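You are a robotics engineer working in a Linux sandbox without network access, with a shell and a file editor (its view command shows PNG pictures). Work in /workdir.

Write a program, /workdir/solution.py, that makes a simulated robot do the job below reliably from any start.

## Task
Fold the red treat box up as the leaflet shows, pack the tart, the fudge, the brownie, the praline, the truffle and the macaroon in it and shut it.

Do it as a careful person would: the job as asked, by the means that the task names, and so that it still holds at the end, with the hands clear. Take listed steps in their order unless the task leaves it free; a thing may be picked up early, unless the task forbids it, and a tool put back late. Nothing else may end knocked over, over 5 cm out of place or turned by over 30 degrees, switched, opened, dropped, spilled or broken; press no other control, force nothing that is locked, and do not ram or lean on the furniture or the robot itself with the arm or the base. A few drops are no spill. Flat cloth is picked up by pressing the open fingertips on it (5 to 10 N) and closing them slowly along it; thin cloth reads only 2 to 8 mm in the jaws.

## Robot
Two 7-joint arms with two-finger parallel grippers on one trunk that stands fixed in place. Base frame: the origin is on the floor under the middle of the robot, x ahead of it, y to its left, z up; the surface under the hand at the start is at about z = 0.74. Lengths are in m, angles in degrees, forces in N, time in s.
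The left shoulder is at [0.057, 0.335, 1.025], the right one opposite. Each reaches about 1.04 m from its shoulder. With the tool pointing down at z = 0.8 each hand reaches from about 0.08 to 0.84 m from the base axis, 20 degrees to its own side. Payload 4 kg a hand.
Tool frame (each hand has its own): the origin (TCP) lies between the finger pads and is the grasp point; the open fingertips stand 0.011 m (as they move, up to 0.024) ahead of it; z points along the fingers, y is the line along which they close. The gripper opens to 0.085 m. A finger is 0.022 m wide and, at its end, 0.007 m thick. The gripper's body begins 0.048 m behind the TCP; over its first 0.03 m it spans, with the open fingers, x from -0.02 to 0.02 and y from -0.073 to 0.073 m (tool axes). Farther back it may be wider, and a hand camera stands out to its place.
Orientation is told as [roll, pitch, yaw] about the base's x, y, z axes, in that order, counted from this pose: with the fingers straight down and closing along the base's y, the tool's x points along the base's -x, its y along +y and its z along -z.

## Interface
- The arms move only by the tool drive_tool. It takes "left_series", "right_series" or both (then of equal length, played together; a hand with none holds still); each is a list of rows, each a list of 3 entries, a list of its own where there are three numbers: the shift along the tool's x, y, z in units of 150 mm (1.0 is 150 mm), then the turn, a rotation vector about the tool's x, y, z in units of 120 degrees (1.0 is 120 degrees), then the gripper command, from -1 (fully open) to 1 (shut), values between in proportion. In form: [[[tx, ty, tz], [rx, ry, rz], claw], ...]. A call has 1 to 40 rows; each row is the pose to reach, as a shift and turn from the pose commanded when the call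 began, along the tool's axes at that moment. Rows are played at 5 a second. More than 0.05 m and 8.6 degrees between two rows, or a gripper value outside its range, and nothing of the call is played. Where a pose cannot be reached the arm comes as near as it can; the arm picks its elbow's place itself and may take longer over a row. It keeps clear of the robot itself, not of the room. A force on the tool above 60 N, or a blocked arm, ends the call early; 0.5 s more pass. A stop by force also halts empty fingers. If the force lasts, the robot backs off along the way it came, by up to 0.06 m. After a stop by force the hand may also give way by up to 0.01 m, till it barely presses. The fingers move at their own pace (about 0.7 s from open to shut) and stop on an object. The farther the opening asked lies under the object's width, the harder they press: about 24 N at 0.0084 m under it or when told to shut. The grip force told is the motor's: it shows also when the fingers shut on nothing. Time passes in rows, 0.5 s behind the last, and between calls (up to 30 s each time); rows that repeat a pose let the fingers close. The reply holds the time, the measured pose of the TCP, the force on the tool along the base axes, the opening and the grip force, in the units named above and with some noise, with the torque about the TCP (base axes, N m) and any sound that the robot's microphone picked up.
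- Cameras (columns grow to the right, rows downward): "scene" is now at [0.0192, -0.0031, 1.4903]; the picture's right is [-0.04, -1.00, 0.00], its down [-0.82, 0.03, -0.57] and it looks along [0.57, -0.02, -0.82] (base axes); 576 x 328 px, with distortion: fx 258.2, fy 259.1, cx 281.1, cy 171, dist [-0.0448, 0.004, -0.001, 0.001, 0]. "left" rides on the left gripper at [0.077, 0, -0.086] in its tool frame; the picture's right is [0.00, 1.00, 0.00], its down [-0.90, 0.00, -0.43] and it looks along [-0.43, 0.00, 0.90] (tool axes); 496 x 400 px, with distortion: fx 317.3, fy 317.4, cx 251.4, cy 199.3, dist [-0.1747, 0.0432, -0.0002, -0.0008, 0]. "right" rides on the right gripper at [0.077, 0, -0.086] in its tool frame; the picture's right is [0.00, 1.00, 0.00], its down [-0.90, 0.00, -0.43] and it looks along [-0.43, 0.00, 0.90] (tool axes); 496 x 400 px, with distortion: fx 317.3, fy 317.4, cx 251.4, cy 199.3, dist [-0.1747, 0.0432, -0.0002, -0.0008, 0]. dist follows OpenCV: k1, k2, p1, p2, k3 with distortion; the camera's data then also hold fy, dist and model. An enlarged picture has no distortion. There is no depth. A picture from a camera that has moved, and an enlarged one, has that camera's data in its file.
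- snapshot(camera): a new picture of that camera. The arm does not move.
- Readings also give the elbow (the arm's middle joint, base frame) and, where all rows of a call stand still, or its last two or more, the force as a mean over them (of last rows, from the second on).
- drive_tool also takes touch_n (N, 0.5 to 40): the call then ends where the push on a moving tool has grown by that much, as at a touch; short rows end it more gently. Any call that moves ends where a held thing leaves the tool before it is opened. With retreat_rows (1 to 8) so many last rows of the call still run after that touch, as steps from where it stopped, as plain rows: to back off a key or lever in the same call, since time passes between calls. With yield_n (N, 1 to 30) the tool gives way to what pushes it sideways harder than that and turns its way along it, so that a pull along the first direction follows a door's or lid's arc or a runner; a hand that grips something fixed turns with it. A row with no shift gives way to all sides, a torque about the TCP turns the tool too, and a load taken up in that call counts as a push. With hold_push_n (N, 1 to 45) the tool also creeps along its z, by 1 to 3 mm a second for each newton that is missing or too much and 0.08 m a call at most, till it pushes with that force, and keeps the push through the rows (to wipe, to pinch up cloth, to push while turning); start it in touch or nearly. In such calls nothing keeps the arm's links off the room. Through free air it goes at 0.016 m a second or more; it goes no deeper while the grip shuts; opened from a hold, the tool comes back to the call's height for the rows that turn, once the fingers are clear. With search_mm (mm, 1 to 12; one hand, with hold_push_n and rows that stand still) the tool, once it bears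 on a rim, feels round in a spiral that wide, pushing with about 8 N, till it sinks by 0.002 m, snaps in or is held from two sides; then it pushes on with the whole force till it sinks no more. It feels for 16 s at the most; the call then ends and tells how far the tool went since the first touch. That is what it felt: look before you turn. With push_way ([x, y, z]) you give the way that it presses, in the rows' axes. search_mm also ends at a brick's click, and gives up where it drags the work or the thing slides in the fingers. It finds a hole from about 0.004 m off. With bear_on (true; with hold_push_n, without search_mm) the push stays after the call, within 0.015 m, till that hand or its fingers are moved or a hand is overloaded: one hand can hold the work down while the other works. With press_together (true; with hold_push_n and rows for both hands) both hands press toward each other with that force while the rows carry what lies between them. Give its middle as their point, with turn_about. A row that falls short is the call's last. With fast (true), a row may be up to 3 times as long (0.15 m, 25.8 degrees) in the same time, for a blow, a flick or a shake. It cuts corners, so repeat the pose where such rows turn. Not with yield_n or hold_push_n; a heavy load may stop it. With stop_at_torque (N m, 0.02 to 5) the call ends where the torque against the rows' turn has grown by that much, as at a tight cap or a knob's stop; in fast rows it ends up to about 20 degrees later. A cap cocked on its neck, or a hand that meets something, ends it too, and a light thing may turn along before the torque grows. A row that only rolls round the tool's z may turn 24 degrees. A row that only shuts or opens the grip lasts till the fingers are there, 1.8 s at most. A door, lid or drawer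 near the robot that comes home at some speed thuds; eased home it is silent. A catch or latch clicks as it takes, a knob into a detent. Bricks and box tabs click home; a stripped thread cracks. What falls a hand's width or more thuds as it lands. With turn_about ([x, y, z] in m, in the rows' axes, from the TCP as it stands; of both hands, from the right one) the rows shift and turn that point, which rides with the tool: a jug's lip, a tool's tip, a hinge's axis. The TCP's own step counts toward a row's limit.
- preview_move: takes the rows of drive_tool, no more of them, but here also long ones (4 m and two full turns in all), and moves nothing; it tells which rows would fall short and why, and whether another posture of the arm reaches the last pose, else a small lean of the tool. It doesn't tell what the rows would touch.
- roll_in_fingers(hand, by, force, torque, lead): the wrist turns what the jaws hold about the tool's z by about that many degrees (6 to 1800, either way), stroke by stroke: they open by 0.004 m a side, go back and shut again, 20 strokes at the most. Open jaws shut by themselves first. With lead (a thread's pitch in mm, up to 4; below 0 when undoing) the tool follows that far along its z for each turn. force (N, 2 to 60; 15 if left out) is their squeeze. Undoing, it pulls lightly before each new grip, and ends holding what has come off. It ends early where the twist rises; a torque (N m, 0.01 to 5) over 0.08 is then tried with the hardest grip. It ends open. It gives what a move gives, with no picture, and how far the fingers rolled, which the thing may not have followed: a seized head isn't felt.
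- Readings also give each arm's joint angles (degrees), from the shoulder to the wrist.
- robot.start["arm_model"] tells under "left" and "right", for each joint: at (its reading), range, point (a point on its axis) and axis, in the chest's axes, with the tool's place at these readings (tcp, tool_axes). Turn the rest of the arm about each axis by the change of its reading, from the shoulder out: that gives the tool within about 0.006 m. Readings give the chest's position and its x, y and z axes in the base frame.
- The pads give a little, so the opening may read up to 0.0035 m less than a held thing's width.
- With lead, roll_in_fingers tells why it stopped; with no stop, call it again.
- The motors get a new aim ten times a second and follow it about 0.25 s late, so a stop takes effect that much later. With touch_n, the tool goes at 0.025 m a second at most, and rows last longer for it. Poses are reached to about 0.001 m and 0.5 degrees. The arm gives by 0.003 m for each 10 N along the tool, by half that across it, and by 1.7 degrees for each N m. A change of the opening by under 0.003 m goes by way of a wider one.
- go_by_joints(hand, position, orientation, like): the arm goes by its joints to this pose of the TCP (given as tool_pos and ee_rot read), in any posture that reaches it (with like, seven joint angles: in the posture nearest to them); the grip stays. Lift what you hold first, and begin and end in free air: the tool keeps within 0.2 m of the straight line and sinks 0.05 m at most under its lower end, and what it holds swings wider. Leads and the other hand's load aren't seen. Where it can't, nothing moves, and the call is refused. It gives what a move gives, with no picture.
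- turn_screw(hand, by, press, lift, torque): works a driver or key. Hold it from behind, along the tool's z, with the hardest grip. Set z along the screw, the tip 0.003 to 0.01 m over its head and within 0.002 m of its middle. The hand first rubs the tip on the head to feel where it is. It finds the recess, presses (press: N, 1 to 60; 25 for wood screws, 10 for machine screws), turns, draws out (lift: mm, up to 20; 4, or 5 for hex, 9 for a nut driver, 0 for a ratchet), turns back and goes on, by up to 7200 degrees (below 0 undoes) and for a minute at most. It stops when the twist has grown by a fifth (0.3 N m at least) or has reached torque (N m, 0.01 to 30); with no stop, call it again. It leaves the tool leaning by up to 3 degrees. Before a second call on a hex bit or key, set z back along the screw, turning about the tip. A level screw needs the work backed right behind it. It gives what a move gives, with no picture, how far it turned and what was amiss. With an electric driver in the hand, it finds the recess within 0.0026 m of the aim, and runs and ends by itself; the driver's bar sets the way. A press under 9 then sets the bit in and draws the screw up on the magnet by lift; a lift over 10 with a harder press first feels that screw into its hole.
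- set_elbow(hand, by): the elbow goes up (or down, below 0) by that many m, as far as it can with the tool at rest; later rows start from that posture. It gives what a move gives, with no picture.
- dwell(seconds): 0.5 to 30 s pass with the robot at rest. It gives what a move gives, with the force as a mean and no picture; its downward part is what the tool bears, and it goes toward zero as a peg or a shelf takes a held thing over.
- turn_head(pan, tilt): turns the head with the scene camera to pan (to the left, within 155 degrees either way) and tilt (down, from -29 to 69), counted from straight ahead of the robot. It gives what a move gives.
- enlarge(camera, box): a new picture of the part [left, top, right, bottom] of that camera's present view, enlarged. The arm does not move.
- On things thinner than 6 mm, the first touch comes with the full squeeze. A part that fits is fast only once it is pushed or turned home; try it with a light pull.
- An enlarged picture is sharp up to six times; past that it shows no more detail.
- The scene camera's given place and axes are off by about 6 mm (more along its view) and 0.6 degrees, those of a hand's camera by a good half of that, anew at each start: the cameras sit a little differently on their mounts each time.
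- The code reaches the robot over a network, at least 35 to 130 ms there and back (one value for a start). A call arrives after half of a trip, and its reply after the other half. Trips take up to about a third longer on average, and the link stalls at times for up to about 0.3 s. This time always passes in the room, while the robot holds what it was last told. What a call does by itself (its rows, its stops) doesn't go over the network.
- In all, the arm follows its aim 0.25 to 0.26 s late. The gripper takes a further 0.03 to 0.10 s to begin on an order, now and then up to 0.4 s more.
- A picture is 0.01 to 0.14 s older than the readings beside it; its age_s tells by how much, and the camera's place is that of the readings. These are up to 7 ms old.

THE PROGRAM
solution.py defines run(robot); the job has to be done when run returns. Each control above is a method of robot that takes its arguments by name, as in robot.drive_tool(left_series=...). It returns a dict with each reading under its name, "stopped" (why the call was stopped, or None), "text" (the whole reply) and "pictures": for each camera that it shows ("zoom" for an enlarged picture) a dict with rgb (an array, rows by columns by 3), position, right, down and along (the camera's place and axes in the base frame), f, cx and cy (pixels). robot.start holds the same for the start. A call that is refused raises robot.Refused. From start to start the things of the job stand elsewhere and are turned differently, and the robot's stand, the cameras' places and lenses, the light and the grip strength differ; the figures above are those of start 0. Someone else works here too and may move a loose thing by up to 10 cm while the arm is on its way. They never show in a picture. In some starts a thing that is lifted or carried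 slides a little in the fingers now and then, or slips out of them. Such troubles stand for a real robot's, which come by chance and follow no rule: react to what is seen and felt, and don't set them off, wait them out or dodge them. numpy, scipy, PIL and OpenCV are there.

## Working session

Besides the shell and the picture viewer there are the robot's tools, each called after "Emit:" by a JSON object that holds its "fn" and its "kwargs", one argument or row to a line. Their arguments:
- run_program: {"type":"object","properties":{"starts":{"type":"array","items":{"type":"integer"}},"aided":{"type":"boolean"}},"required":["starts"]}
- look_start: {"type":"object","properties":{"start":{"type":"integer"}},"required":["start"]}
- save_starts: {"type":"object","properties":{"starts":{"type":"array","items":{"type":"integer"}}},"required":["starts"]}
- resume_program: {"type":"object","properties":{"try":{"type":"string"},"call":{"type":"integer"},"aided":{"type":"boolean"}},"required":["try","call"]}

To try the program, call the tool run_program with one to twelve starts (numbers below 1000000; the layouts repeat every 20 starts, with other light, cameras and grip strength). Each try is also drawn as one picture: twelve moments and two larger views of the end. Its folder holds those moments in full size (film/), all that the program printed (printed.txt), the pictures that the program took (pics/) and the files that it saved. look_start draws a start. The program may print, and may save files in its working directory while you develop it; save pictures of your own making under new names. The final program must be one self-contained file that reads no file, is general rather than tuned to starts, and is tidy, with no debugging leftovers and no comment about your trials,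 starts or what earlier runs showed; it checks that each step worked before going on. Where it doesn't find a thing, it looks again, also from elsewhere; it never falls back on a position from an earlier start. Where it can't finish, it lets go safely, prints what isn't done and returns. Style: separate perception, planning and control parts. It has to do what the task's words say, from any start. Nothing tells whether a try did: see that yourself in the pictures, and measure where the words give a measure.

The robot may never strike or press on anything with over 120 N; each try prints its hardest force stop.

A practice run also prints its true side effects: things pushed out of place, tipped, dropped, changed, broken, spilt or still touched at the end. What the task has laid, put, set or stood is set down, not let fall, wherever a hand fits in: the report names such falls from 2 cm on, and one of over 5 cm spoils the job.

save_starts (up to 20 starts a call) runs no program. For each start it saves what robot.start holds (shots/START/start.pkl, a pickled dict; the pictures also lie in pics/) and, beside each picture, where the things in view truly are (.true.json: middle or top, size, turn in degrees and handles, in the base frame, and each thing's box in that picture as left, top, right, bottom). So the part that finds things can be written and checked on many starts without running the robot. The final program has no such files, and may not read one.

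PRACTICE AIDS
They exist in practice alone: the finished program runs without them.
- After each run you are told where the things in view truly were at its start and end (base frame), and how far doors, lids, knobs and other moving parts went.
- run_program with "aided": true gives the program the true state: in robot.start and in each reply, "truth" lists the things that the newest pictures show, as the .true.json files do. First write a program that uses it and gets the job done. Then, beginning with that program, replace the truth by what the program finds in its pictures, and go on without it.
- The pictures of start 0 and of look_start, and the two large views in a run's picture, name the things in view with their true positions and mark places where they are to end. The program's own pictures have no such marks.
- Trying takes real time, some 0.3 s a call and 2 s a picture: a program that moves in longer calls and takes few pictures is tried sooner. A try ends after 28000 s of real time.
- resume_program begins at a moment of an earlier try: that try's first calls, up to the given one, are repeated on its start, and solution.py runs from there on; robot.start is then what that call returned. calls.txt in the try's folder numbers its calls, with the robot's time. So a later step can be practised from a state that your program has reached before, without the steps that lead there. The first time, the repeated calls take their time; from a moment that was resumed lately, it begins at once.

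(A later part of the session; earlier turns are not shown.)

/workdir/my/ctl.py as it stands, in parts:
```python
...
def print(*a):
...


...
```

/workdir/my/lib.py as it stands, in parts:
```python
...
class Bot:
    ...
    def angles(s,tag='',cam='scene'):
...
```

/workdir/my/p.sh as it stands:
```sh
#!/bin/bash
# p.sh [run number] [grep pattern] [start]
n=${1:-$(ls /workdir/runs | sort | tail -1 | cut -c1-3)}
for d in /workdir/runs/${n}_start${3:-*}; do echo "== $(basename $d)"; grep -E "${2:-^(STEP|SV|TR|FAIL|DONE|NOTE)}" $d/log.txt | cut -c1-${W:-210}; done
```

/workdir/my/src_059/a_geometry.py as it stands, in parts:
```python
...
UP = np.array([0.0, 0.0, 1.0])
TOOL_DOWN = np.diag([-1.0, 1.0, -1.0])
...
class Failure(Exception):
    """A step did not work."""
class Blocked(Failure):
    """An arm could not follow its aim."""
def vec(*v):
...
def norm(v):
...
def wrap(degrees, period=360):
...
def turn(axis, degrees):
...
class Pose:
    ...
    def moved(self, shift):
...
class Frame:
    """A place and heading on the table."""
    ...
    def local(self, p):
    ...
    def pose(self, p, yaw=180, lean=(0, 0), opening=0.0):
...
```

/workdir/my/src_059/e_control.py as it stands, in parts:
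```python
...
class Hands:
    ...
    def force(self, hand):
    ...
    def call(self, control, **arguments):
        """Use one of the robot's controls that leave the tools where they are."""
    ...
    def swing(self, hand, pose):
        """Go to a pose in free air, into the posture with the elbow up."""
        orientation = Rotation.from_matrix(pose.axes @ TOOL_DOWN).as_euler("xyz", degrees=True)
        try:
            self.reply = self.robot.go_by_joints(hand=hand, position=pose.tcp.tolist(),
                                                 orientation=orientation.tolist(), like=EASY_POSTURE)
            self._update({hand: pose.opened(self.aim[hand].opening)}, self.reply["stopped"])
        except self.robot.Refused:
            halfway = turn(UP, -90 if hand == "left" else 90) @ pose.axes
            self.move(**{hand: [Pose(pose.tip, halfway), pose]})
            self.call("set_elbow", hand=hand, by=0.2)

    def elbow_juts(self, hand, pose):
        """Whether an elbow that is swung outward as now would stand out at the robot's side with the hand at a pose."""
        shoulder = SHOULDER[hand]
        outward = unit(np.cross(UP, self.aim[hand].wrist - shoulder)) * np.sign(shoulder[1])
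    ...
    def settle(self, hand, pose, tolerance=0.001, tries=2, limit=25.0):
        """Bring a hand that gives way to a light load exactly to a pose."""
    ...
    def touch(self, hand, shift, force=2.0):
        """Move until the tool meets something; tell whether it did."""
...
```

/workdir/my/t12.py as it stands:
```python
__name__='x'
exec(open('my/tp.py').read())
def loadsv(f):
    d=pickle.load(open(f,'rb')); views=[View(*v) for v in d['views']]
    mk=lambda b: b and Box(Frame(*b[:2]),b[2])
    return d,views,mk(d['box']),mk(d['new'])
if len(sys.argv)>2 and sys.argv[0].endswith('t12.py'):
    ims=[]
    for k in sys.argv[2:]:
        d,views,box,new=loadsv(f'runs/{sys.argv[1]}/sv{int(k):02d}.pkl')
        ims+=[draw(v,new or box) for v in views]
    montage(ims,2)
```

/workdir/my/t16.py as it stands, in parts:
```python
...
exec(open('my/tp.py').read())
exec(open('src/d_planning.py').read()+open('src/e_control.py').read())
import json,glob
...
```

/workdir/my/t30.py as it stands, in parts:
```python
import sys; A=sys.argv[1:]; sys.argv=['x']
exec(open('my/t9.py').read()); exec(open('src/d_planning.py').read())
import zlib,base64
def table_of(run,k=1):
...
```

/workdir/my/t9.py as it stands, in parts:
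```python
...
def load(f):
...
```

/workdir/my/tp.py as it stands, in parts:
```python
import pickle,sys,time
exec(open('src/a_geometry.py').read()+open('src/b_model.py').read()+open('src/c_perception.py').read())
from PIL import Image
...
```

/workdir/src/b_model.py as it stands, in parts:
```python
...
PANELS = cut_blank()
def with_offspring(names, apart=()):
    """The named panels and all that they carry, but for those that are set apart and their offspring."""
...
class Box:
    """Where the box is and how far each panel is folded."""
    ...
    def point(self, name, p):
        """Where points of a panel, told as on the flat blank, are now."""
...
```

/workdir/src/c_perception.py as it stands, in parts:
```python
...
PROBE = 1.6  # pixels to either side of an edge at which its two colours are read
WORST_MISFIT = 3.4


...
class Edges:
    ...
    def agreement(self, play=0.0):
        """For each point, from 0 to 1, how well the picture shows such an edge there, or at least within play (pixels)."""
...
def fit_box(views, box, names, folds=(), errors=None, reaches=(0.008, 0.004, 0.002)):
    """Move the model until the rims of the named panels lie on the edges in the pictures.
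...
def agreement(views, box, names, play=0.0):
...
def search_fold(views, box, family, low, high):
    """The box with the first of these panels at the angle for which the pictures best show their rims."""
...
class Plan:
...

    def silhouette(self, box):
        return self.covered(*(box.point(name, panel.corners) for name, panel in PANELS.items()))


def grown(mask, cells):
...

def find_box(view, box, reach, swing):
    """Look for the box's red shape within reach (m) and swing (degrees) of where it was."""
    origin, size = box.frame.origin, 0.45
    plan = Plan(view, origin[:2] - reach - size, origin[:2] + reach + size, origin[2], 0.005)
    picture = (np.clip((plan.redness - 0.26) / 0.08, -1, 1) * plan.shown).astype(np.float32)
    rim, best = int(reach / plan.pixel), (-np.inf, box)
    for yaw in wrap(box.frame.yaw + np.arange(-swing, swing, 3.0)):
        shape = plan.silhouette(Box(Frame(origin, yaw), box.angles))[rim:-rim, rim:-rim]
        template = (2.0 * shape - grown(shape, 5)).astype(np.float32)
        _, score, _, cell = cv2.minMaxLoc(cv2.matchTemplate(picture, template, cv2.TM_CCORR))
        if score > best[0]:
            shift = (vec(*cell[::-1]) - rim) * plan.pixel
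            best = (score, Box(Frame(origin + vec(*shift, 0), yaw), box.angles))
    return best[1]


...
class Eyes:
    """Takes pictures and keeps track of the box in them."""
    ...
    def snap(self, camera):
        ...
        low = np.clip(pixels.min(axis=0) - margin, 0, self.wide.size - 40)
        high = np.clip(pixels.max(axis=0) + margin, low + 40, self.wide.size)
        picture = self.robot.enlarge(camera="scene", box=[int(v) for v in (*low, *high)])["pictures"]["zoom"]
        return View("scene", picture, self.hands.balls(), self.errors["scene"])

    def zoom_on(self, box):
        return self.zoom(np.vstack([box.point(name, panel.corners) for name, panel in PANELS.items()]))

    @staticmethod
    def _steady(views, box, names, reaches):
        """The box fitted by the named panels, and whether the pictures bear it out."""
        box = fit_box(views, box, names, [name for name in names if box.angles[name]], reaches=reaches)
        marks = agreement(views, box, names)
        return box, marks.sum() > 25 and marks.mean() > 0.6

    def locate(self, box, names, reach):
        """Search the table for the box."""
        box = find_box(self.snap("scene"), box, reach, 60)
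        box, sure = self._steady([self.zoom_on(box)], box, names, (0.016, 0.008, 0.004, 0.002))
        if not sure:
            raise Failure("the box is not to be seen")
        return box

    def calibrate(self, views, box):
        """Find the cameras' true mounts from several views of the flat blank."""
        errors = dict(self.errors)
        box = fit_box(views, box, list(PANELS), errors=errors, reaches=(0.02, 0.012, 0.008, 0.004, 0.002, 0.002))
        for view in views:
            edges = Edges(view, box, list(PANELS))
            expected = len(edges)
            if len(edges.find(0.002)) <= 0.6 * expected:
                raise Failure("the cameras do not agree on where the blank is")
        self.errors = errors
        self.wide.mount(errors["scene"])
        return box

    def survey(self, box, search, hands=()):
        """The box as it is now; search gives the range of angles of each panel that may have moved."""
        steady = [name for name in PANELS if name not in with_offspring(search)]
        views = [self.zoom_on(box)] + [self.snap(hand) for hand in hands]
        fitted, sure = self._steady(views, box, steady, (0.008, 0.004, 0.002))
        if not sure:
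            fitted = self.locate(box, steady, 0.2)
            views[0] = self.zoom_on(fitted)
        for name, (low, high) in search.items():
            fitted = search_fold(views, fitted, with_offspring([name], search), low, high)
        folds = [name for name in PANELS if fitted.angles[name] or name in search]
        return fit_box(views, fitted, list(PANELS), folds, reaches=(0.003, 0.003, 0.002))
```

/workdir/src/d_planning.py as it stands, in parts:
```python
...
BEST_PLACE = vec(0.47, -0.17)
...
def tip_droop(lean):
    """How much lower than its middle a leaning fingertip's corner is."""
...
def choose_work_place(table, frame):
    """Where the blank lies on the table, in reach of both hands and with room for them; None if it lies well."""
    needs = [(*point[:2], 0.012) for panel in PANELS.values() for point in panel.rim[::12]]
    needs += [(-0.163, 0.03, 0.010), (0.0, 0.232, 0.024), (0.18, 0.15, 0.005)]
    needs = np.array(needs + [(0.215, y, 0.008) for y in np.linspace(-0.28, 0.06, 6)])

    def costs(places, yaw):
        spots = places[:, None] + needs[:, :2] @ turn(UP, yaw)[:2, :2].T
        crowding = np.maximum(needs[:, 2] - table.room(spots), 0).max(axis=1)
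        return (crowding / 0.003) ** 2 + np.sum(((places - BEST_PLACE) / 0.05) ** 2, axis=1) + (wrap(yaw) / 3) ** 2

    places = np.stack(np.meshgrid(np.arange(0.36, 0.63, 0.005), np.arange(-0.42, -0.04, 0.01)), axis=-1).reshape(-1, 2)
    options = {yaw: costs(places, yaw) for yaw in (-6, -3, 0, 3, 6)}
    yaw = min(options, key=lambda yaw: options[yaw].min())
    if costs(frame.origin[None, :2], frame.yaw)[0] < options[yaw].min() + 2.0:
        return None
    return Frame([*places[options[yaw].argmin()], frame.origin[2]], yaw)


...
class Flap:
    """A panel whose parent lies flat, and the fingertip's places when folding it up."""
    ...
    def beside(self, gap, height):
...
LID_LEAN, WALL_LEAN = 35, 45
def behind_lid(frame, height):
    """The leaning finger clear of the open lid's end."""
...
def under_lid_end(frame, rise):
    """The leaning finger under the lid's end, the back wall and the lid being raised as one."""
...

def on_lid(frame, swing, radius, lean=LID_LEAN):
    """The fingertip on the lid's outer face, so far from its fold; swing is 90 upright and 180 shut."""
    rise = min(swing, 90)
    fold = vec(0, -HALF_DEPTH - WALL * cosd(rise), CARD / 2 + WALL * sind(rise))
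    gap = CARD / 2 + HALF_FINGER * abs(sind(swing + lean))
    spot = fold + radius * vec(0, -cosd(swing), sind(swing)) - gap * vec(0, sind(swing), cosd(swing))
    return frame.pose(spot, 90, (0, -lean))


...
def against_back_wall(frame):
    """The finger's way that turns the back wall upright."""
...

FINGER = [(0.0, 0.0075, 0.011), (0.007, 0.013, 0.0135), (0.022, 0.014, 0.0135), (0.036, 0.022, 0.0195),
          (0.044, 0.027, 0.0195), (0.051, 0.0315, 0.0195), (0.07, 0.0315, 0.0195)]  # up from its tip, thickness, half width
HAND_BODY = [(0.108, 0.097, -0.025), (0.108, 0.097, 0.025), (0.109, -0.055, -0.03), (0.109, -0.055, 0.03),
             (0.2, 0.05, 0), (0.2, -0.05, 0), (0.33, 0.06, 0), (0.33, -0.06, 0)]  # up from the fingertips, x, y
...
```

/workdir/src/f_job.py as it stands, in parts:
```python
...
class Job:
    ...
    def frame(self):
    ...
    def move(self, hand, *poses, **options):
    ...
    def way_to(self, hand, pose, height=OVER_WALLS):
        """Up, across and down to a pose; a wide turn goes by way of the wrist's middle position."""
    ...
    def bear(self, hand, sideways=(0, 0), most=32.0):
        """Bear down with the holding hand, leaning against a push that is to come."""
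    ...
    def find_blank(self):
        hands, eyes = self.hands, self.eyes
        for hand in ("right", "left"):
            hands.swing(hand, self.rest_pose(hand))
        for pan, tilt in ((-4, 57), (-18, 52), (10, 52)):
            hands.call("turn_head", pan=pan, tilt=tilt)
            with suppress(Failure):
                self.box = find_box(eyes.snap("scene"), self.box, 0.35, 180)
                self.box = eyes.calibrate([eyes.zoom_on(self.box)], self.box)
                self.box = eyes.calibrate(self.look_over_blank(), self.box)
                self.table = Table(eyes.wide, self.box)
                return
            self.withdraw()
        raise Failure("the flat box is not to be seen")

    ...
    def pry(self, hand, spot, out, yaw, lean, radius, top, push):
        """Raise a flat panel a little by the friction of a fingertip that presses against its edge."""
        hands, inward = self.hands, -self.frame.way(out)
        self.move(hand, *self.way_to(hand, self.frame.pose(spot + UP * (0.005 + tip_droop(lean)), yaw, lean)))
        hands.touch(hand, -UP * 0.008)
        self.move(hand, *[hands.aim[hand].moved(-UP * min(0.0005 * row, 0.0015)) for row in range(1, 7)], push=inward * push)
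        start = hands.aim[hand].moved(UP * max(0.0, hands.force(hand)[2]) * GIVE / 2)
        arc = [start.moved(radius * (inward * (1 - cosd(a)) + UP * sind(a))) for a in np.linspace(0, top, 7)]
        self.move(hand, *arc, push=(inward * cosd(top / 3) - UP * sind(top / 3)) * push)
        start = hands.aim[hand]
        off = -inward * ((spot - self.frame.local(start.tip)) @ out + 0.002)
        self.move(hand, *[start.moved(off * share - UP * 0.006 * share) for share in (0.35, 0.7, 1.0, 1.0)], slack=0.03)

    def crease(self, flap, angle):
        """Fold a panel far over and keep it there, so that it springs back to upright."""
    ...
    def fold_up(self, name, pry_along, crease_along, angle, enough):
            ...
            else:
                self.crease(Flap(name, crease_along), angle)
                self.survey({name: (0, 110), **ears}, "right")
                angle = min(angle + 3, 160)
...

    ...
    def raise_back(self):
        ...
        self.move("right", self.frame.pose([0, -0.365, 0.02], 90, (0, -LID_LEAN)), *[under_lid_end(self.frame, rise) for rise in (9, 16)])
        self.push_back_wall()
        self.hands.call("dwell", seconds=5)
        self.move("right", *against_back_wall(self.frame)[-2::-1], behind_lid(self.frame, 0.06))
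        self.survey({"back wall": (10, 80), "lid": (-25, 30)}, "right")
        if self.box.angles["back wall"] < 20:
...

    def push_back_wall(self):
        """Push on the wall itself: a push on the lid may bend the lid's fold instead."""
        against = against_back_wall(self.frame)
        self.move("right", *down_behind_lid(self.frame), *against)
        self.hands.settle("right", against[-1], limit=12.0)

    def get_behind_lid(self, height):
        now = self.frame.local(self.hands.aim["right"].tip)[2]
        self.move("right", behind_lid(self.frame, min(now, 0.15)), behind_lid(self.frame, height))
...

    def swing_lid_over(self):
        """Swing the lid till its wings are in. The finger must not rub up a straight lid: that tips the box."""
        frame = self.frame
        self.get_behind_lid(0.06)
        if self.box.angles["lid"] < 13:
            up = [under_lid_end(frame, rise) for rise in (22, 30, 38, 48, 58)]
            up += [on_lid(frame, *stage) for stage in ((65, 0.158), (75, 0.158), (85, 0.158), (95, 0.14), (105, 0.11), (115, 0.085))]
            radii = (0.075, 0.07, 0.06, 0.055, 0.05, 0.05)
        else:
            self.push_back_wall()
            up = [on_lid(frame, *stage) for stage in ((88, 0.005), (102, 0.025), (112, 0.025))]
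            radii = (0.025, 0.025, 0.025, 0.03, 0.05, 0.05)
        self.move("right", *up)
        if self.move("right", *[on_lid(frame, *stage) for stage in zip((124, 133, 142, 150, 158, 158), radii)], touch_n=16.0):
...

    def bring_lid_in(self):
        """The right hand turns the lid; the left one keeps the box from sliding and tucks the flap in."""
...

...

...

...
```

```bash
cd /workdir; W=300 my/p.sh 061 . 59 | sed -n '1,/STEP slide_blank/p' | cut -c1-150; for r in 055 059 061; do for d in runs/${r}_start*; do echo -n "${d#runs/*start}:$(grep -m1 'STEP slide_blank' $d/log.txt | cut -d' ' -f3) "; done; echo; done
```

```text
== 061_start59
STEP find_blank #0 t0 at 500,-150,740 0.0 J 138,-47,83,90,46,95,126 5,33,-32,76,18,76,143
  find_blank #1 t6 L(-26,416,289)F(1,-1,0)w85.3g0 R(-140,-400,283)F(-1,0,-0)w85.3g0 |  box(-50,-46,5)
  find_blank #2 t8 L(-36,432,328)F(-1,-0,1)w85.3g0 R(-140,-400,283)F(-0,0,0)w85.3g0 |  box(-50,-46,5) the left upper arm leant on something, up to 24 
  find_blank #3 t9 L(-36,432,328)F(-0,1,0)w85.3g0 R(-140,-400,283)F(-0,0,0)w85.3g0 |  box(-50,-46,5) the left upper arm leant on something, up to 11 N
  look_over_blank #7 t13 L(17,225,254)F(1,1,-0)w17.3g0 R(-32,-233,237)F(1,-1,1)w23.2g0 |  box(3,-4,-0) the left upper arm leant on something, up to 9 
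  withdraw #8 t14 L(20,226,274)F(1,1,-0) R(-33,-233,237)F(0,0,0)w23.2g0 |  box(3,-4,-0) stops so far: 1
  withdraw #9 t15 L(20,226,274)F(-1,0,-1) R(-33,-233,237)F(0,-0,0)w23.2g0 |  box(3,-4,-0) stops so far: 1
  withdraw #10 t19 L(-6,485,270)F(1,0,-0) R(-33,-233,237)F(-0,-0,0)w23.2g0 |  box(3,-4,-0) stops so far: 1
  withdraw #11 t20 L(-6,485,270)F(1,-0,1) R(-33,-233,276)F(0,-1,-1) |  box(3,-4,-0) stops so far: 1
  withdraw #12 t22 L(-6,485,270)F(1,0,0) R(-119,-349,271)F(-0,-0,0) |  box(3,-4,-0) stops so far: 1
  find_blank #13 t23 L(-6,485,270)F(1,0,0) R(-119,-348,271)F(-0,1,0) |  box(3,-4,-0) stops so far: 1
  look_over_blank #17 t27 L(1,221,232)F(0,-0,-0) R(-20,-218,230)F(-0,-1,-1) |  box(4,-4,-0) stops so far: 1
  withdraw #18 t28 L(3,223,274)F(-1,1,0) R(-20,-218,230)F(-1,-1,1) |  box(4,-4,-0) stops so far: 1
  withdraw #19 t29 L(3,223,273)F(1,0,1) R(-20,-218,230)F(0,-0,-0) |  box(4,-4,-0) stops so far: 1
  withdraw #20 t31 L(-5,481,272)F(-0,0,0) R(-20,-219,230)F(-0,-0,-0) |  box(4,-4,-0) stops so far: 1
  withdraw #21 t32 L(-5,481,272)F(-0,-0,-0) R(-20,-217,269)F(-0,0,-1) |  box(4,-4,-0) stops so far: 1
  withdraw #22 t34 L(-5,481,272)F(0,-0,0) R(-118,-351,271)F(-0,0,0) |  box(4,-4,-0) stops so far: 1
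  find_blank #23 t36 L(-5,481,272)F(0,0,-0) R(-119,-351,271)F(-0,-1,0) |  box(4,-4,-0) stops so far: 1
  look_over_blank #27 t39 L(3,225,233)F(-0,-0,1) R(-32,-232,233)F(0,0,0) |  box(5,-4,-0) stops so far: 1
  withdraw #28 t40 L(5,227,275)F(0,1,1) R(-32,-232,233)F(-0,0,0) |  box(5,-4,-0) stops so far: 1
  withdraw #29 t41 L(5,227,275)F(-0,-1,-1) R(-32,-232,233)F(1,-0,-0) |  box(5,-4,-0) stops so far: 1
  withdraw #30 t44 L(-3,484,268)F(0,0,0) R(-32,-232,233)F(0,1,-0) |  box(5,-4,-0) stops so far: 1
  withdraw #31 t44 L(-3,484,268)F(0,-0,-0) R(-32,-234,273)F(-0,0,0) |  box(5,-4,-0) stops so far: 1
  withdraw #32 t47 L(-3,484,268)F(0,-0,0) R(-117,-348,272)F(-1,0,0) |  box(5,-4,-0) stops so far: 1
FAIL try Failure('the flat box is not to be seen') find_blank:1357 J 119,-27,87,105,27,78,-38 -33,10,4,98,-1,73,38
  withdraw #33 t48 L(-3,484,307)F(-0,1,0) R(-117,-348,271)F(0,0,-0) |  box(5,-4,-0) stops so far: 1
  withdraw #34 t50 L(-3,484,307)F(0,0,-0) R(-117,-348,271)F(1,0,-0) |  box(5,-4,-0) stops so far: 1
  withdraw #35 t51 L(-2,482,269)F(-0,-0,0) R(-117,-348,271)F(-0,1,1) |  box(5,-4,-0) stops so far: 1
  withdraw #36 t52 L(-1,483,270)F(0,0,0) R(-117,-347,312)F(0,1,-0) |  box(5,-4,-0) stops so far: 1
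  withdraw #37 t53 L(-2,483,270)F(0,0,1) R(-117,-349,270)F(-0,0,0) |  box(5,-4,-0) stops so far: 1
  find_blank #38 t53 L(-1,483,270)F(-0,1,-0) R(-117,-349,270)F(-0,-1,0) |  box(5,-4,-0) stops so far: 1
  find_blank #39 t60 L(-0,484,270)F(1,0,-0) R(-117,-349,270)F(0,0,0) |  box(5,-4,-0) stops so far: 1
  find_blank #40 t61 L(-0,484,270)F(1,0,0) R(-117,-349,270)F(-1,-1,0) |  box(5,-4,-0) stops so far: 1
  look_over_blank #44 t65 L(0,118,221)F(0,-0,-1) R(1,-189,221)F(0,0,-0) |  box(5,-5,-0) stops so far: 1
  look_over_blank #47 t68 L(-0,121,130)F(1,-0,1) R(-1,-190,128)F(0,-0,0) |  box(5,-5,-0) stops so far: 1
  look_over_blank #50 t69 L(-0,121,131)F(-1,-0,0) R(-0,-191,22)F(-0,1,0) |  box(5,-5,-0) stops so far: 1
  touch #51 t71 L(-0,121,131)F(-1,-1,-1) R(-1,-191,3)F(1,1,1) |  box(5,-5,-0) stops so far: 1 stopped in row 1 (right hand): the force on the tool cha
STEP slide_blank #51 t71 at 450,-195,740 5.2 J 41,40,-10,77,7,63,-52 -7,38,1,114,-1,28,8
20:#14 22:#14 27:#14 28:#14 29:#14 31:#14 32:#14 33:#14 34:#14 37:#14 38:#14 39:#14 
40:#14 41:#14 42:#14 43:#14 44:#14 45:#14 46:#14 47:#14 48:#14 49:#14 50:#14 51:#14 
35:#14 36:#14 44:#14 45:#14 52:#14 53:#14 54:#14 55:#14 56:#14 57:#14 58:#14 59:#51 
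```

```bash
cd /workdir; sed -n '2,5p' runs/061_start59/log.txt | cut -c90-500; for d in runs/0{47,50,55,59,61}_start*; do head -1 $d/log.txt | awk -v d=${d#runs/} '{split($9,a,","); split($10,b,","); if (a[2]<10 || b[2]<10 || a[1]>60 || a[1]<-60 || b[1]>60 || b[1]<-60) print d,$9,$10}'; done; python3 - <<'EOF'
import pickle,numpy as np
for s in range(20):
    st=pickle.load(open(f'shots/{s}/start.pkl','rb'))
    print(s,np.round(st['left_joint angles']).astype(int).tolist(),np.round(st['left_tool_pos'],2),np.round(st['left_elbow'],2),np.round(st['right_joint angles']).astype(int).tolist()[:3])
for j in st['arm_model']['left'].items(): print(j)
EOF
grep -l "leant" runs/0{55,56,57,58,59,60,61}_start*/log.txt; cat my/fk.py
```

```text
x(-50,-46,5)
x(-50,-46,5) the left upper arm leant on something, up to 24 N stops so far: 1 stopped (left hand): the arm was blocked; the commanded pose is now the measured one
(-50,-46,5) the left upper arm leant on something, up to 11 N stops so far: 1
 box(3,-4,-0) the left upper arm leant on something, up to 9 N stops so far: 1
047_start7 121,-43,73,95,42,98,133 21,26,-21,80,9,76,138
061_start59 138,-47,83,90,46,95,126 5,33,-32,76,18,76,143
0 [-31, 39, -70, 77, 36, 88, 144] [0.53 0.28 1.04] [0.28 0.47 1.36] [6, 35, -35]
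1 [6, 19, -30, 85, 10, 78, 144] [0.44 0.13 1.05] [0.2  0.32 1.42] [-40, 36, -82]
2 [14, 25, 32, 75, -13, 83, -164] [0.54 0.37 1.06] [0.24 0.29 1.41] [9, 35, -30]
3 [-40, 32, -73, 92, 31, 80, 143] [0.46 0.28 1.02] [0.22 0.48 1.38] [20, 22, -17]
4 [-16, 28, -49, 80, 21, 81, 147] [0.5  0.21 1.05] [0.24 0.39 1.4 ] [-10, 33, -47]
5 [-27, 42, -72, 82, 40, 84, 136] [0.53 0.25 1.  ] [0.31 0.47 1.34] [5, 35, -34]
6 [-32, 27, -60, 92, 24, 75, 148] [0.47 0.27 1.01] [0.22 0.44 1.4 ] [-12, 30, -49]
7 [121, -43, 73, 95, 42, 98, 133] [0.43 0.34 1.07] [0.22 0.57 1.33] [21, 26, -21]
8 [33, 26, 51, 92, -21, 72, -159] [0.5  0.34 0.99] [0.22 0.23 1.4 ] [-14, 30, -50]
9 [22, 31, 63, 80, -27, 85, -140] [0.51 0.45 1.04] [0.27 0.26 1.38] [38, 17, -7]
10 [-4, 19, -22, 83, 7, 78, 162] [0.49 0.24 1.05] [0.2  0.35 1.42] [-10, 31, -48]
11 [-12, 21, -30, 92, 11, 70, 159] [0.48 0.26 1.  ] [0.21 0.36 1.42] [4, 36, -37]
12 [-27, 17, -41, 93, 12, 74, 164] [0.45 0.3  1.04] [0.16 0.39 1.43] [42, 18, -4]
13 [14, 34, 47, 82, -25, 75, -146] [0.54 0.45 0.98] [0.29 0.28 1.37] [38, 17, -6]
14 [-30, 34, -72, 84, 32, 85, 138] [0.49 0.24 1.04] [0.26 0.45 1.38] [1, 31, -36]
15 [1, 32, -38, 72, 19, 82, 143] [0.53 0.14 1.03] [0.28 0.33 1.38] [-26, 30, -62]
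16 [-9, 30, -44, 81, 20, 78, 145] [0.51 0.19 1.02] [0.26 0.37 1.39] [-6, 34, -44]
17 [-15, 20, -35, 85, 11, 79, 159] [0.48 0.26 1.05] [0.19 0.37 1.42] [-2, 32, -37]
18 [39, 25, 64, 86, -23, 84, -154] [0.49 0.35 1.06] [0.21 0.22 1.4 ] [16, 22, -24]
19 [-34, 28, -67, 87, 26, 82, 146] [0.47 0.27 1.05] [0.22 0.44 1.4 ] [21, 27, -21]
('at', [-34.05, 28.34, -66.61, 86.74, 26.12, 81.98, 146.34])
('range', [[-175.0, 175.0], [-126.0, 126.0], [-175.0, 175.0], [2.0, 145.0], [-175.0, 175.0], [-117.0, 117.0], [-175.0, 175.0]])
('point', [[0.06, 0.33, -0.1284], [0.057, 0.3345, 0.0], [0.1362, 0.3957, 0.1852], [0.2161, 0.4466, 0.3731], [0.3851, 0.3273, 0.3471], [0.4723, 0.269, 0.3325], [0.4724, 0.2688, 0.165]])
('axis', [[0.0, 0.0, -1.0], [-0.56, 0.8285, 0.0], [0.3933, 0.2658, 0.8801], [0.4469, 0.7813, -0.4357], [0.8245, -0.5487, -0.1381], [0.5541, 0.8325, 0.0003], [0.0013, -0.0005, -1.0]])
('slides', [False, False, False, False, False, False, False])
('tcp', [0.4726, 0.2687, 0.023])
('tool_axes', [[-1.0, -0.0002, -0.0013], [-0.0002, 1.0, -0.0005], [0.0013, -0.0005, -1.0]])
runs/058_start25/log.txt
runs/061_start59/log.txt
import pickle, numpy as np, cv2, re, sys, glob, functools
@functools.lru_cache(None)
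def model(start):
    return pickle.load(open(f'/workdir/shots/{start%20}/start.pkl','rb'))
def fk(S, hand, q):
    m = S['arm_model'][hand]
    R, t = np.eye(3), np.zeros(3); pts = []
    for p, ax, at, a in zip(m['point'], m['axis'], m['at'], q):
        p, ax = np.array(p), np.array(ax)
        pts.append(R @ p + t)
        r = cv2.Rodrigues(ax * np.radians(a - at))[0]
        t = t + R @ (p - r @ p); R = R @ r
    pts.append(R @ np.array(m['tcp']) + t)
    return np.array(pts) + S['chest position']
if __name__ == '__main__':
    S = model(0)
    for q in ([-29,50,-74,104,41,52,-56], [-50,26,-83,100,27,78,-38], [-54,25,-85,101,26,77,-36]):
        print(fk(S, 'left', q)[[3,5,7]].round(3).tolist())
    for k in range(20):
        S = model(k); print(k, S['left_elbow'], S['right_elbow'], S['chest position'], S['left_tool_pos'])
    for f in sorted(glob.glob('/workdir/runs/05[58]*/log.txt')):
        out = []
        for l in open(f):
            m = re.match(r'STEP (\w+) .* J (\S+) (\S+)', l)
            if m:
                L, R = (fk(model(0), h, [float(v) for v in g.split(',')])[3] for h, g in zip(('left', 'right'), m.groups()[1:]))
                out.append('%3.0f/%3.0f' % (L[1]*100, R[1]*100))
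        print(f[14:25], ' '.join(out))
```

View /workdir/runs/061_start59/film.png

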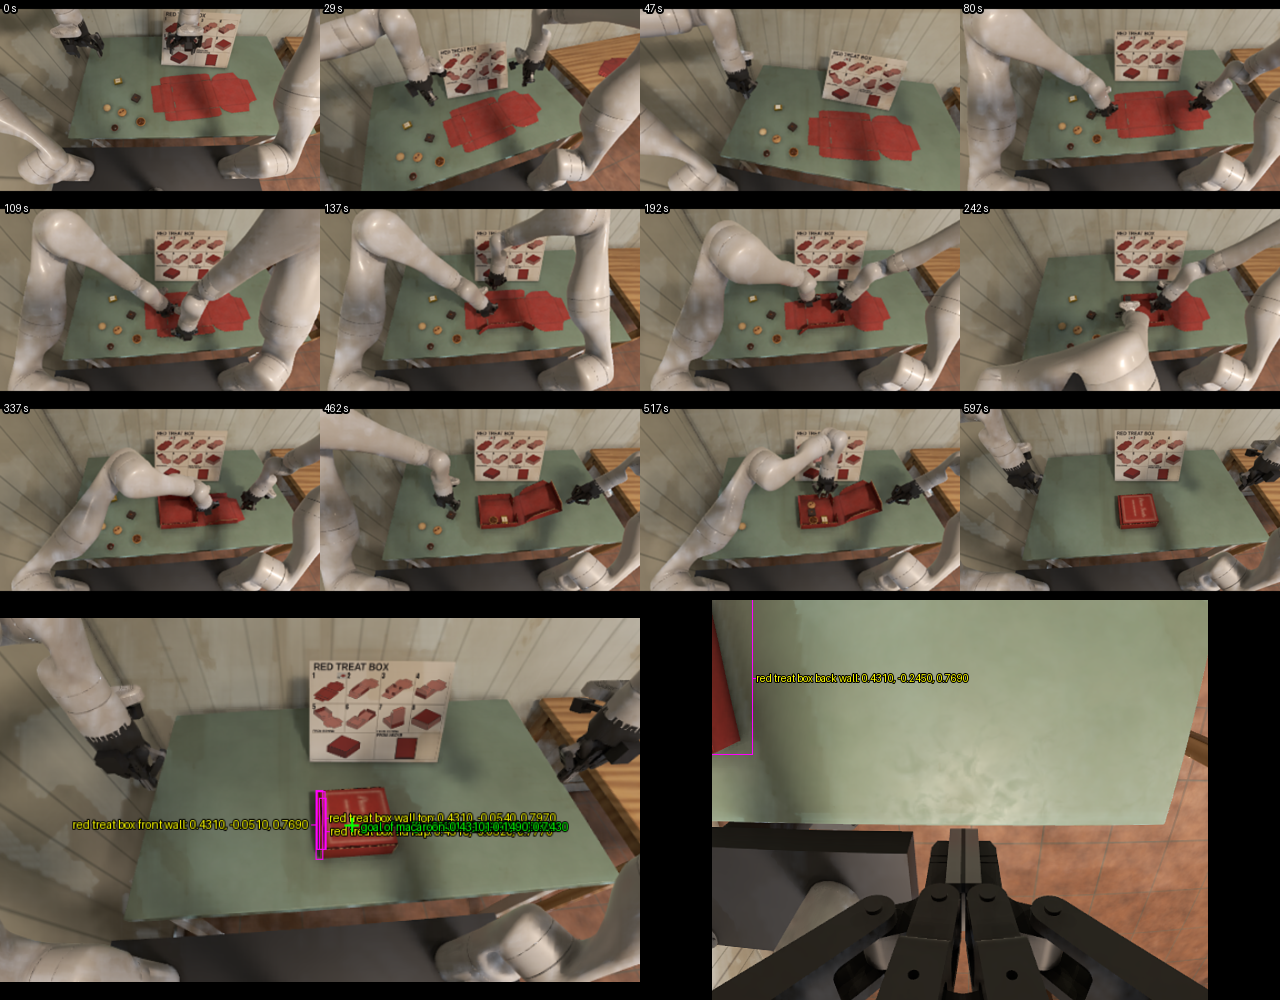

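```bash
cd /workdir; cp -r src my/src_061; cat > /tmp/sub.py <<'EOF'
def sub(f,a,b):
    s=open(f).read(); assert s.count(a)==1,(f,a,s.count(a)); open(f,'w').write(s.replace(a,b))
EOF
python3 - <<'EOF'
exec(open('/tmp/sub.py').read())
# 1 work place
sub('src/d_planning.py','''    needs = np.array(needs + [(0.215, y, 0.008) for y in np.linspace(-0.28, 0.06, 6)])

    def costs(places, yaw):
        spots = places[:, None] + needs[:, :2] @ turn(UP, yaw)[:2, :2].T
        crowding = np.maximum(needs[:, 2] - table.room(spots), 0).max(axis=1)
        return (crowding / 0.003) ** 2 + np.sum(((places - BEST_PLACE) / 0.05) ** 2, axis=1) + (wrap(yaw) / 3) ** 2
''','''    needs = np.array(needs + [(0.215, y, 0.008) for y in np.linspace(-0.28, 0.06, 6)])
    covered = np.array([(x, y) for y in np.arange(-0.1, 0.21, 0.02) for x in np.arange(-0.12, 0.13, 0.02) if y < 0.15 or abs(x) < 0.09])

    def costs(places, yaw):
        def room(spots):
            return table.room(places[:, None] + spots @ turn(UP, yaw)[:2, :2].T)

        crowding = np.maximum(needs[:, 2] - room(needs[:, :2]), 0).max(axis=1)
        astray = np.sum(((places - BEST_PLACE) / 0.05) ** 2, axis=1) + (wrap(yaw) / 3) ** 2
        return (crowding / 0.003) ** 2 + astray + 200 * (room(covered).min(axis=1) < 0)
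''')
# 2 find_box
sub('src/c_perception.py','''    def silhouette(self, box):
        return self.covered(*(box.point(name, panel.corners) for name, panel in PANELS.items()))
''','''    def silhouette(self, box, names=PANELS):
        return self.covered(*(box.point(name, PANELS[name].corners) for name in names))
''')
sub('src/c_perception.py','''def find_box(view, box, reach, swing):
    """Look for the box's red shape within reach (m) and swing (degrees) of where it was."""''','''def find_box(view, box, names, reach, swing):
    """Look for the red shape of the named panels within reach (m) and swing (degrees) of where the box was."""''')
sub('src/c_perception.py','''        shape = plan.silhouette(Box(Frame(origin, yaw), box.angles))[rim:-rim, rim:-rim]
        template = (2.0 * shape - grown(shape, 5)).astype(np.float32)
''','''        shape, whole = (plan.silhouette(Box(Frame(origin, yaw), box.angles), part)[rim:-rim, rim:-rim] for part in (names, PANELS))
        template = shape.astype(np.float32) - (grown(shape, 5) & (whole == 0))
''')
sub('src/c_perception.py','find_box(self.snap("scene"), box, reach, 60)','find_box(self.snap("scene"), box, names, reach, 40)')
sub('src/f_job.py','find_box(eyes.snap("scene"), self.box, 0.35, 180)','find_box(eyes.snap("scene"), self.box, list(PANELS), 0.35, 180)')
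# 3 bent lid
sub('src/d_planning.py','''def on_lid(frame, swing, radius, lean=LID_LEAN):
    """The fingertip on the lid's outer face, so far from its fold; swing is 90 upright and 180 shut."""
    rise = min(swing, 90)
''','''def on_lid(frame, swing, radius, lean=LID_LEAN, bend=0):
    """The fingertip on the lid's outer face, so far from its fold, which is bent at least so far.

    swing is 90 upright and 180 shut.
    """
    rise = min(swing - bend, 90)
''')
sub('src/d_planning.py','''

FINGER = [''','''

def over_with_straight_lid(frame):
    """The finger's ways that stand the lid up and that swing it till its wings are in; it only ever slides down the lid."""
    up = [under_lid_end(frame, rise) for rise in (22, 30, 38, 48, 58)]
    up += [on_lid(frame, *stage) for stage in ((65, 0.158), (75, 0.158), (85, 0.158), (95, 0.14), (105, 0.11), (115, 0.085))]
    return up, [on_lid(frame, *stage) for stage in ((124, 0.075), (133, 0.07), (142, 0.06), (150, 0.055), (158, 0.05), (158, 0.05))]


def over_with_bent_lid(frame, bend):
    """The same for a lid whose fold is bent: close to the fold, so that the back wall stands before the wings come down."""
    up = [on_lid(frame, rise + bend, 0.03, WALL_LEAN, bend) for rise in (40, 55)]
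    over = [on_lid(frame, rise + bend + more, 0.03, WALL_LEAN, bend + more) for rise, more in ((65, 3), (75, 6), (83, 9), (90, 12))]
    stages = ((124, 0.03), (133, 0.03), (142, 0.03), (150, 0.035), (158, 0.05), (158, 0.05))
    return up, over + [on_lid(frame, swing, radius) for swing, radius in stages if swing > min(105 + bend, 157)]


FINGER = [''')
sub('src/f_job.py','''        self.push_back_wall()
        self.hands.call("dwell", seconds=5)
        self.move("right", *against_back_wall(self.frame)[-2::-1], behind_lid(self.frame, 0.06))
''','''        self.push_back_wall()
        self.move("right", behind_lid(self.frame, 0.06))
''')
sub('src/f_job.py','''        """Push on the wall itself: a push on the lid may bend the lid's fold instead."""''','''        """Keep the wall upright for a while by a push on the wall itself: a push on the lid may bend the lid's fold instead."""''')
sub('src/f_job.py','''        self.hands.settle("right", against[-1], limit=12.0)
''','''        self.hands.settle("right", against[-1], limit=12.0)
        self.hands.call("dwell", seconds=5)
        self.move("right", *against[-2::-1])
''')
s=open('src/f_job.py').read(); a=s.index('    def swing_lid_over'); b=s.index('    def bring_lid_in')
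open('src/f_job.py','w').write(s[:a]+'''    def swing_lid_over(self):
        """Swing the lid till its wings are in. The finger must not rub upward on it: that tips the box."""
        self.get_behind_lid(0.06)
        if self.box.angles["lid"] < 13:
            up, over = over_with_straight_lid(self.frame)
        else:
            self.push_back_wall()
            up, over = over_with_bent_lid(self.frame, self.box.angles["lid"])
        self.move("right", *up)
        if self.move("right", *over, touch_n=16.0):
            raise Failure("the lid catches on something")

'''+s[b:])
# 4 bear before crease
sub('src/f_job.py','''                self.crease(Flap(name, crease_along), angle)
''','''                if self.hands.force("left")[2] < 10:
                    self.bear("left")
                self.crease(Flap(name, crease_along), angle)
''')
# 5 pry guard
sub('src/f_job.py','''        self.move(hand, *self.way_to(hand, self.frame.pose(spot + UP * (0.005 + tip_droop(lean)), yaw, lean)))
        hands.touch(hand, -UP * 0.008)
''','''        beside = self.frame.pose(spot + UP * (0.005 + tip_droop(lean)), yaw, lean)
        self.move(hand, *self.way_to(hand, beside.moved(UP * 0.028)))
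        if self.move(hand, beside, touch_n=4.0) and hands.aim[hand].tip[2] > beside.tip[2] + 0.006:
            raise Failure("something lies in the finger's way")
        hands.touch(hand, beside.tip - UP * 0.008 - hands.aim[hand].tip)
''')
# 6 swing
sub('src/e_control.py','''        orientation = Rotation.from_matrix(pose.axes @ TOOL_DOWN).as_euler("xyz", degrees=True)
        try:
''','''        orientation = Rotation.from_matrix(pose.axes @ TOOL_DOWN).as_euler("xyz", degrees=True)
        if self.reply[hand + "_joint angles"][1] < 0:  # the shoulder has to turn half round, and a low elbow would sweep wide
            self.call("set_elbow", hand=hand, by=0.2)
        try:
''')
sub('src/e_control.py','''            self.call("set_elbow", hand=hand, by=0.2)

    def elbow_juts''','''            self.call("set_elbow", hand=hand, by=0.2)
        if self.reply["stopped"]:
            raise Blocked(self.reply["stopped"])

    def elbow_juts''')
EOF
cat > my/t31.py <<'EOF'
import sys; sys.argv=['x']
exec(open('my/t30.py').read()); import glob,time
new=choose_work_place; exec(open('my/src_061/d_planning.py').read()); old=choose_work_place
for d in sorted(glob.glob('runs/05[059]_*')+glob.glob('runs/061_*'),key=lambda d:int(d.split('start')[1])%20):
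    try: T,R=table_of(d[5:])
    except Exception as e: continue
    f=Frame(*R[1]['frame']); a=old(T,f) or f; t=time.time(); b=new(T,f) or f
    if norm(a.origin-b.origin)>1e-4 or a.yaw!=b.yaw: print(d,a.origin[:2].round(3),a.yaw,'->',b.origin[:2].round(3),b.yaw,round(time.time()-t,2))
EOF
python3 my/t31.py; cat my/t13.py; grep -h "set_elbow" runs/061_start59/calls.txt | head -3
```

```text
runs/061_start35 [ 0.405 -0.14 ] 0.0 -> [ 0.38 -0.27] 0.0 0.14
runs/061_start55 [ 0.42 -0.09] -3.0 -> [ 0.385 -0.29 ] 0.0 0.14
import sys; A=sys.argv[1:]; sys.argv=['x']
exec(open('my/t12.py').read())
import glob,multiprocessing as mp
def one(f):
    d,views,box,new=loadsv(f); search=d['search']
    if not search or not new or len(views)>2: return
    t=time.process_time()
    steady=[n for n in PANELS if n not in with_offspring(search)]
    fitted,sure=Eyes._steady(views,box,steady,(.008,.004,.002))
    for name,(lo,hi) in search.items(): fitted=search_fold(views,fitted,with_offspring([name],search),lo,hi)
    folds=[n for n in PANELS if fitted.angles[n] or n in search]
    b=fit_box(views,fitted,list(PANELS),folds,reaches=(.003,.003,.002)); t=time.process_time()-t
    T=d['truth']; fam=with_offspring(search)
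    a0,a1=(agreement(views,x,fam).mean() for x in (new,b))
    bad=[f"{n} {new.angles[n]:.0f}->{b.angles[n]:.0f}/{T[n]['now'] if n in T else np.nan:.0f}" for n in search if abs(new.angles[n]-b.angles[n])>3 or (n in T and abs(T[n]['now']-b.angles[n])>4)]
    if bad or a1<.6: return f"{f[9:]} ag {a0:.2f}->{a1:.2f} t{t:.1f} {bad}"
if 1:
    fs=sorted(glob.glob(f'runs/{A[0]}_start*/sv*.pkl'))
    import __main__; one.__module__='__main__'; __main__.one=one
    with mp.Pool(8) as p:
        r=[x for x in p.map(one,fs) if x]
    print(len(fs),len(r)); print('\n'.join(r))
9 14.9 s set_elbow
19 28.6 s set_elbow
29 41.1 s set_elbow
```

```bash
cd /workdir; cat > my/t32.py <<'EOF'
import sys; sys.argv=['x']
exec(open('my/t12.py').read()); import glob
for k in (65,66):
    d,views,box,new=loadsv(f'runs/061_start54/sv{k}.pkl'); steady=[n for n in PANELS if n not in with_offspring(d['search'])]
    b=find_box(views[2],box,steady,.2,40); print(box.frame.local(b.frame.origin).round(3),b.frame.yaw-box.frame.yaw)
    b,sure=Eyes._steady([views[3]],b,steady,(0.016,0.008,0.004,0.002)); print(sure,box.frame.local(b.frame.origin).round(3),b.frame.yaw-box.frame.yaw)
    for name,(lo,hi) in d['search'].items(): b=search_fold(views[:2],b,with_offspring([name],d['search']),lo,hi)
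    print({n:b.angles[n] for n in d['search']})
rng=np.random.default_rng(0); bad=0; n=0
for f in sorted(glob.glob('runs/061_start5[27]/sv*.pkl')):
    d,views,box,new=loadsv(f)
    if not d['search'] or not new: continue
    steady=[n for n in PANELS if n not in with_offspring(d['search'])]
    off=Box(Frame(new.frame.origin+vec(*rng.uniform(-.05,.05,2),0),new.frame.yaw+rng.uniform(-15,15)),box.angles)
    b=find_box(views[0],off,steady,.2,40); e0=norm(b.frame.origin-new.frame.origin); b,sure=Eyes._steady(views[:1],b,steady,(0.016,0.008,0.004,0.002))
    e=norm(b.frame.origin-new.frame.origin); n+=1
    if e>.003 or not sure: print(f,list(d['search']),round(e0,3),round(e,3),sure)
print(n)
EOF
python3 my/t32.py
```

```text
[ 0.042 -0.118  0.   ] 32.0
False [ 0.034 -0.118  0.   ] 36.04027855996857
{'back wall': np.float64(9.0), 'lid': np.float64(-17.96312751613345), 'flap': np.float64(50.0)}
[ 0.042 -0.118  0.   ] 32.0
False [ 0.034 -0.12   0.   ] 36.03456740108048
{'back wall': np.float64(9.0), 'lid': np.float64(0.8018657741773474), 'flap': np.float64(50.0)}
runs/061_start52/sv26.pkl ['back wall', 'lid', 'flap'] 0.137 0.136 False
runs/061_start52/sv60.pkl ['back wall', 'lid'] 0.163 0.158 False
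runs/061_start57/sv26.pkl ['back wall', 'lid', 'flap'] 0.136 0.135 False
runs/061_start57/sv27.pkl ['back wall', 'lid'] 0.159 0.16 False
runs/061_start57/sv60.pkl ['back wall', 'lid'] 0.156 0.149 False
38
```

```bash
cd /workdir; python3 - <<'EOF'
exec(open('/tmp/sub.py').read())
import shutil
shutil.copy('my/src_061/c_perception.py','src/c_perception.py')
sub('src/f_job.py','find_box(eyes.snap("scene"), self.box, list(PANELS), 0.35, 180)','find_box(eyes.snap("scene"), self.box, 0.35, 180)')
s=open('src/c_perception.py').read(); a=s.index('    @staticmethod\n    def _steady'); b=s.index('    def calibrate')
open('src/c_perception.py','w').write(s[:a]+'''    @staticmethod
    def _steady(views, box, names, reaches):
        """The box fitted by the named panels, and the share of their rims that the pictures bear out."""
        box = fit_box(views, box, names, [name for name in names if box.angles[name]], reaches=reaches)
        marks = agreement(views, box, names)
        return box, marks.mean() if marks.sum() > 25 else 0.0

    def locate(self, box, names, reach):
        """Search the table for the box. Panels other than the named ones may have moved, and then mislead along its length."""
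        rough = find_box(self.snap("scene"), box, reach, 60)
        view, best, most = self.zoom_on(rough), None, SURE
        for frame in (Frame(near.point([0, y, 0]), near.yaw) for y in (0, -0.02, 0.02, -0.04, 0.04) for near in (rough.frame, box.frame)):
            fitted, share = self._steady([view], Box(frame, box.angles), names, (0.016, 0.008, 0.004, 0.002))
            if share > most:
                best, most = fitted, share
            if most > 0.85:
                break
        if best is None:
            raise Failure("the box is not to be seen")
        return best

'''+s[b:])
sub('src/c_perception.py','''        fitted, sure = self._steady(views, box, steady, (0.008, 0.004, 0.002))
        if not sure:
''','''        fitted, share = self._steady(views, box, steady, (0.008, 0.004, 0.002))
        if share <= SURE:
''')
sub('src/c_perception.py','WORST_MISFIT = 3.4\n','SURE = 0.6  # share of the expected edges that a picture has to show\nWORST_MISFIT = 3.4\n')
sub('src/c_perception.py','<= 0.6 * expected','<= SURE * expected')
EOF
cat > my/t32.py <<'EOF'
import sys; sys.argv=['x']
exec(open('my/t12.py').read()); import glob
class E(Eyes):
    def __init__(s,w,z): s.w,s.z=w,z
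    def snap(s,c): return s.w
    def zoom_on(s,b): return s.z
for k in (65,66):
    d,views,box,new=loadsv(f'runs/061_start54/sv{k}.pkl'); steady=[n for n in PANELS if n not in with_offspring(d['search'])]
    t=time.time(); b=E(views[2],views[3]).locate(box,steady,.2); print(box.frame.local(b.frame.origin).round(3),b.frame.yaw-box.frame.yaw,time.time()-t)
    for name,(lo,hi) in d['search'].items(): b=search_fold(views[:2],b,with_offspring([name],d['search']),lo,hi)
    print({n:b.angles[n] for n in d['search']})
rng=np.random.default_rng(0); bad=0; n=0
for f in sorted(glob.glob('runs/061_start5[27]/sv*.pkl')):
    d,views,box,new=loadsv(f)
    if not d['search'] or not new: continue
    steady=[n for n in PANELS if n not in with_offspring(d['search'])]
    off=Box(Frame(new.frame.origin+vec(*rng.uniform(-.05,.05,2),0),new.frame.yaw+rng.uniform(-15,15)),box.angles); n+=1
    try: b=E(views[0],views[0]).locate(off,steady,.2)
    except Failure: print(f,list(d['search']),'lost'); continue
    e=norm(b.frame.origin-new.frame.origin)
    if e>.003: print(f,list(d['search']),round(e,3))
print(n)
EOF
python3 my/t32.py
```

```text
[0.002 0.017 0.   ] 0.6356885956335638 1.7880244255065918
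{'back wall': np.float64(40.5), 'lid': np.float64(36.768102913939714), 'flap': np.float64(72.5)}
[0.002 0.017 0.   ] 0.6381120646161875 1.8839504718780518
{'back wall': np.float64(40.5), 'lid': np.float64(36.768102913939714), 'flap': np.float64(72.5)}
38
```

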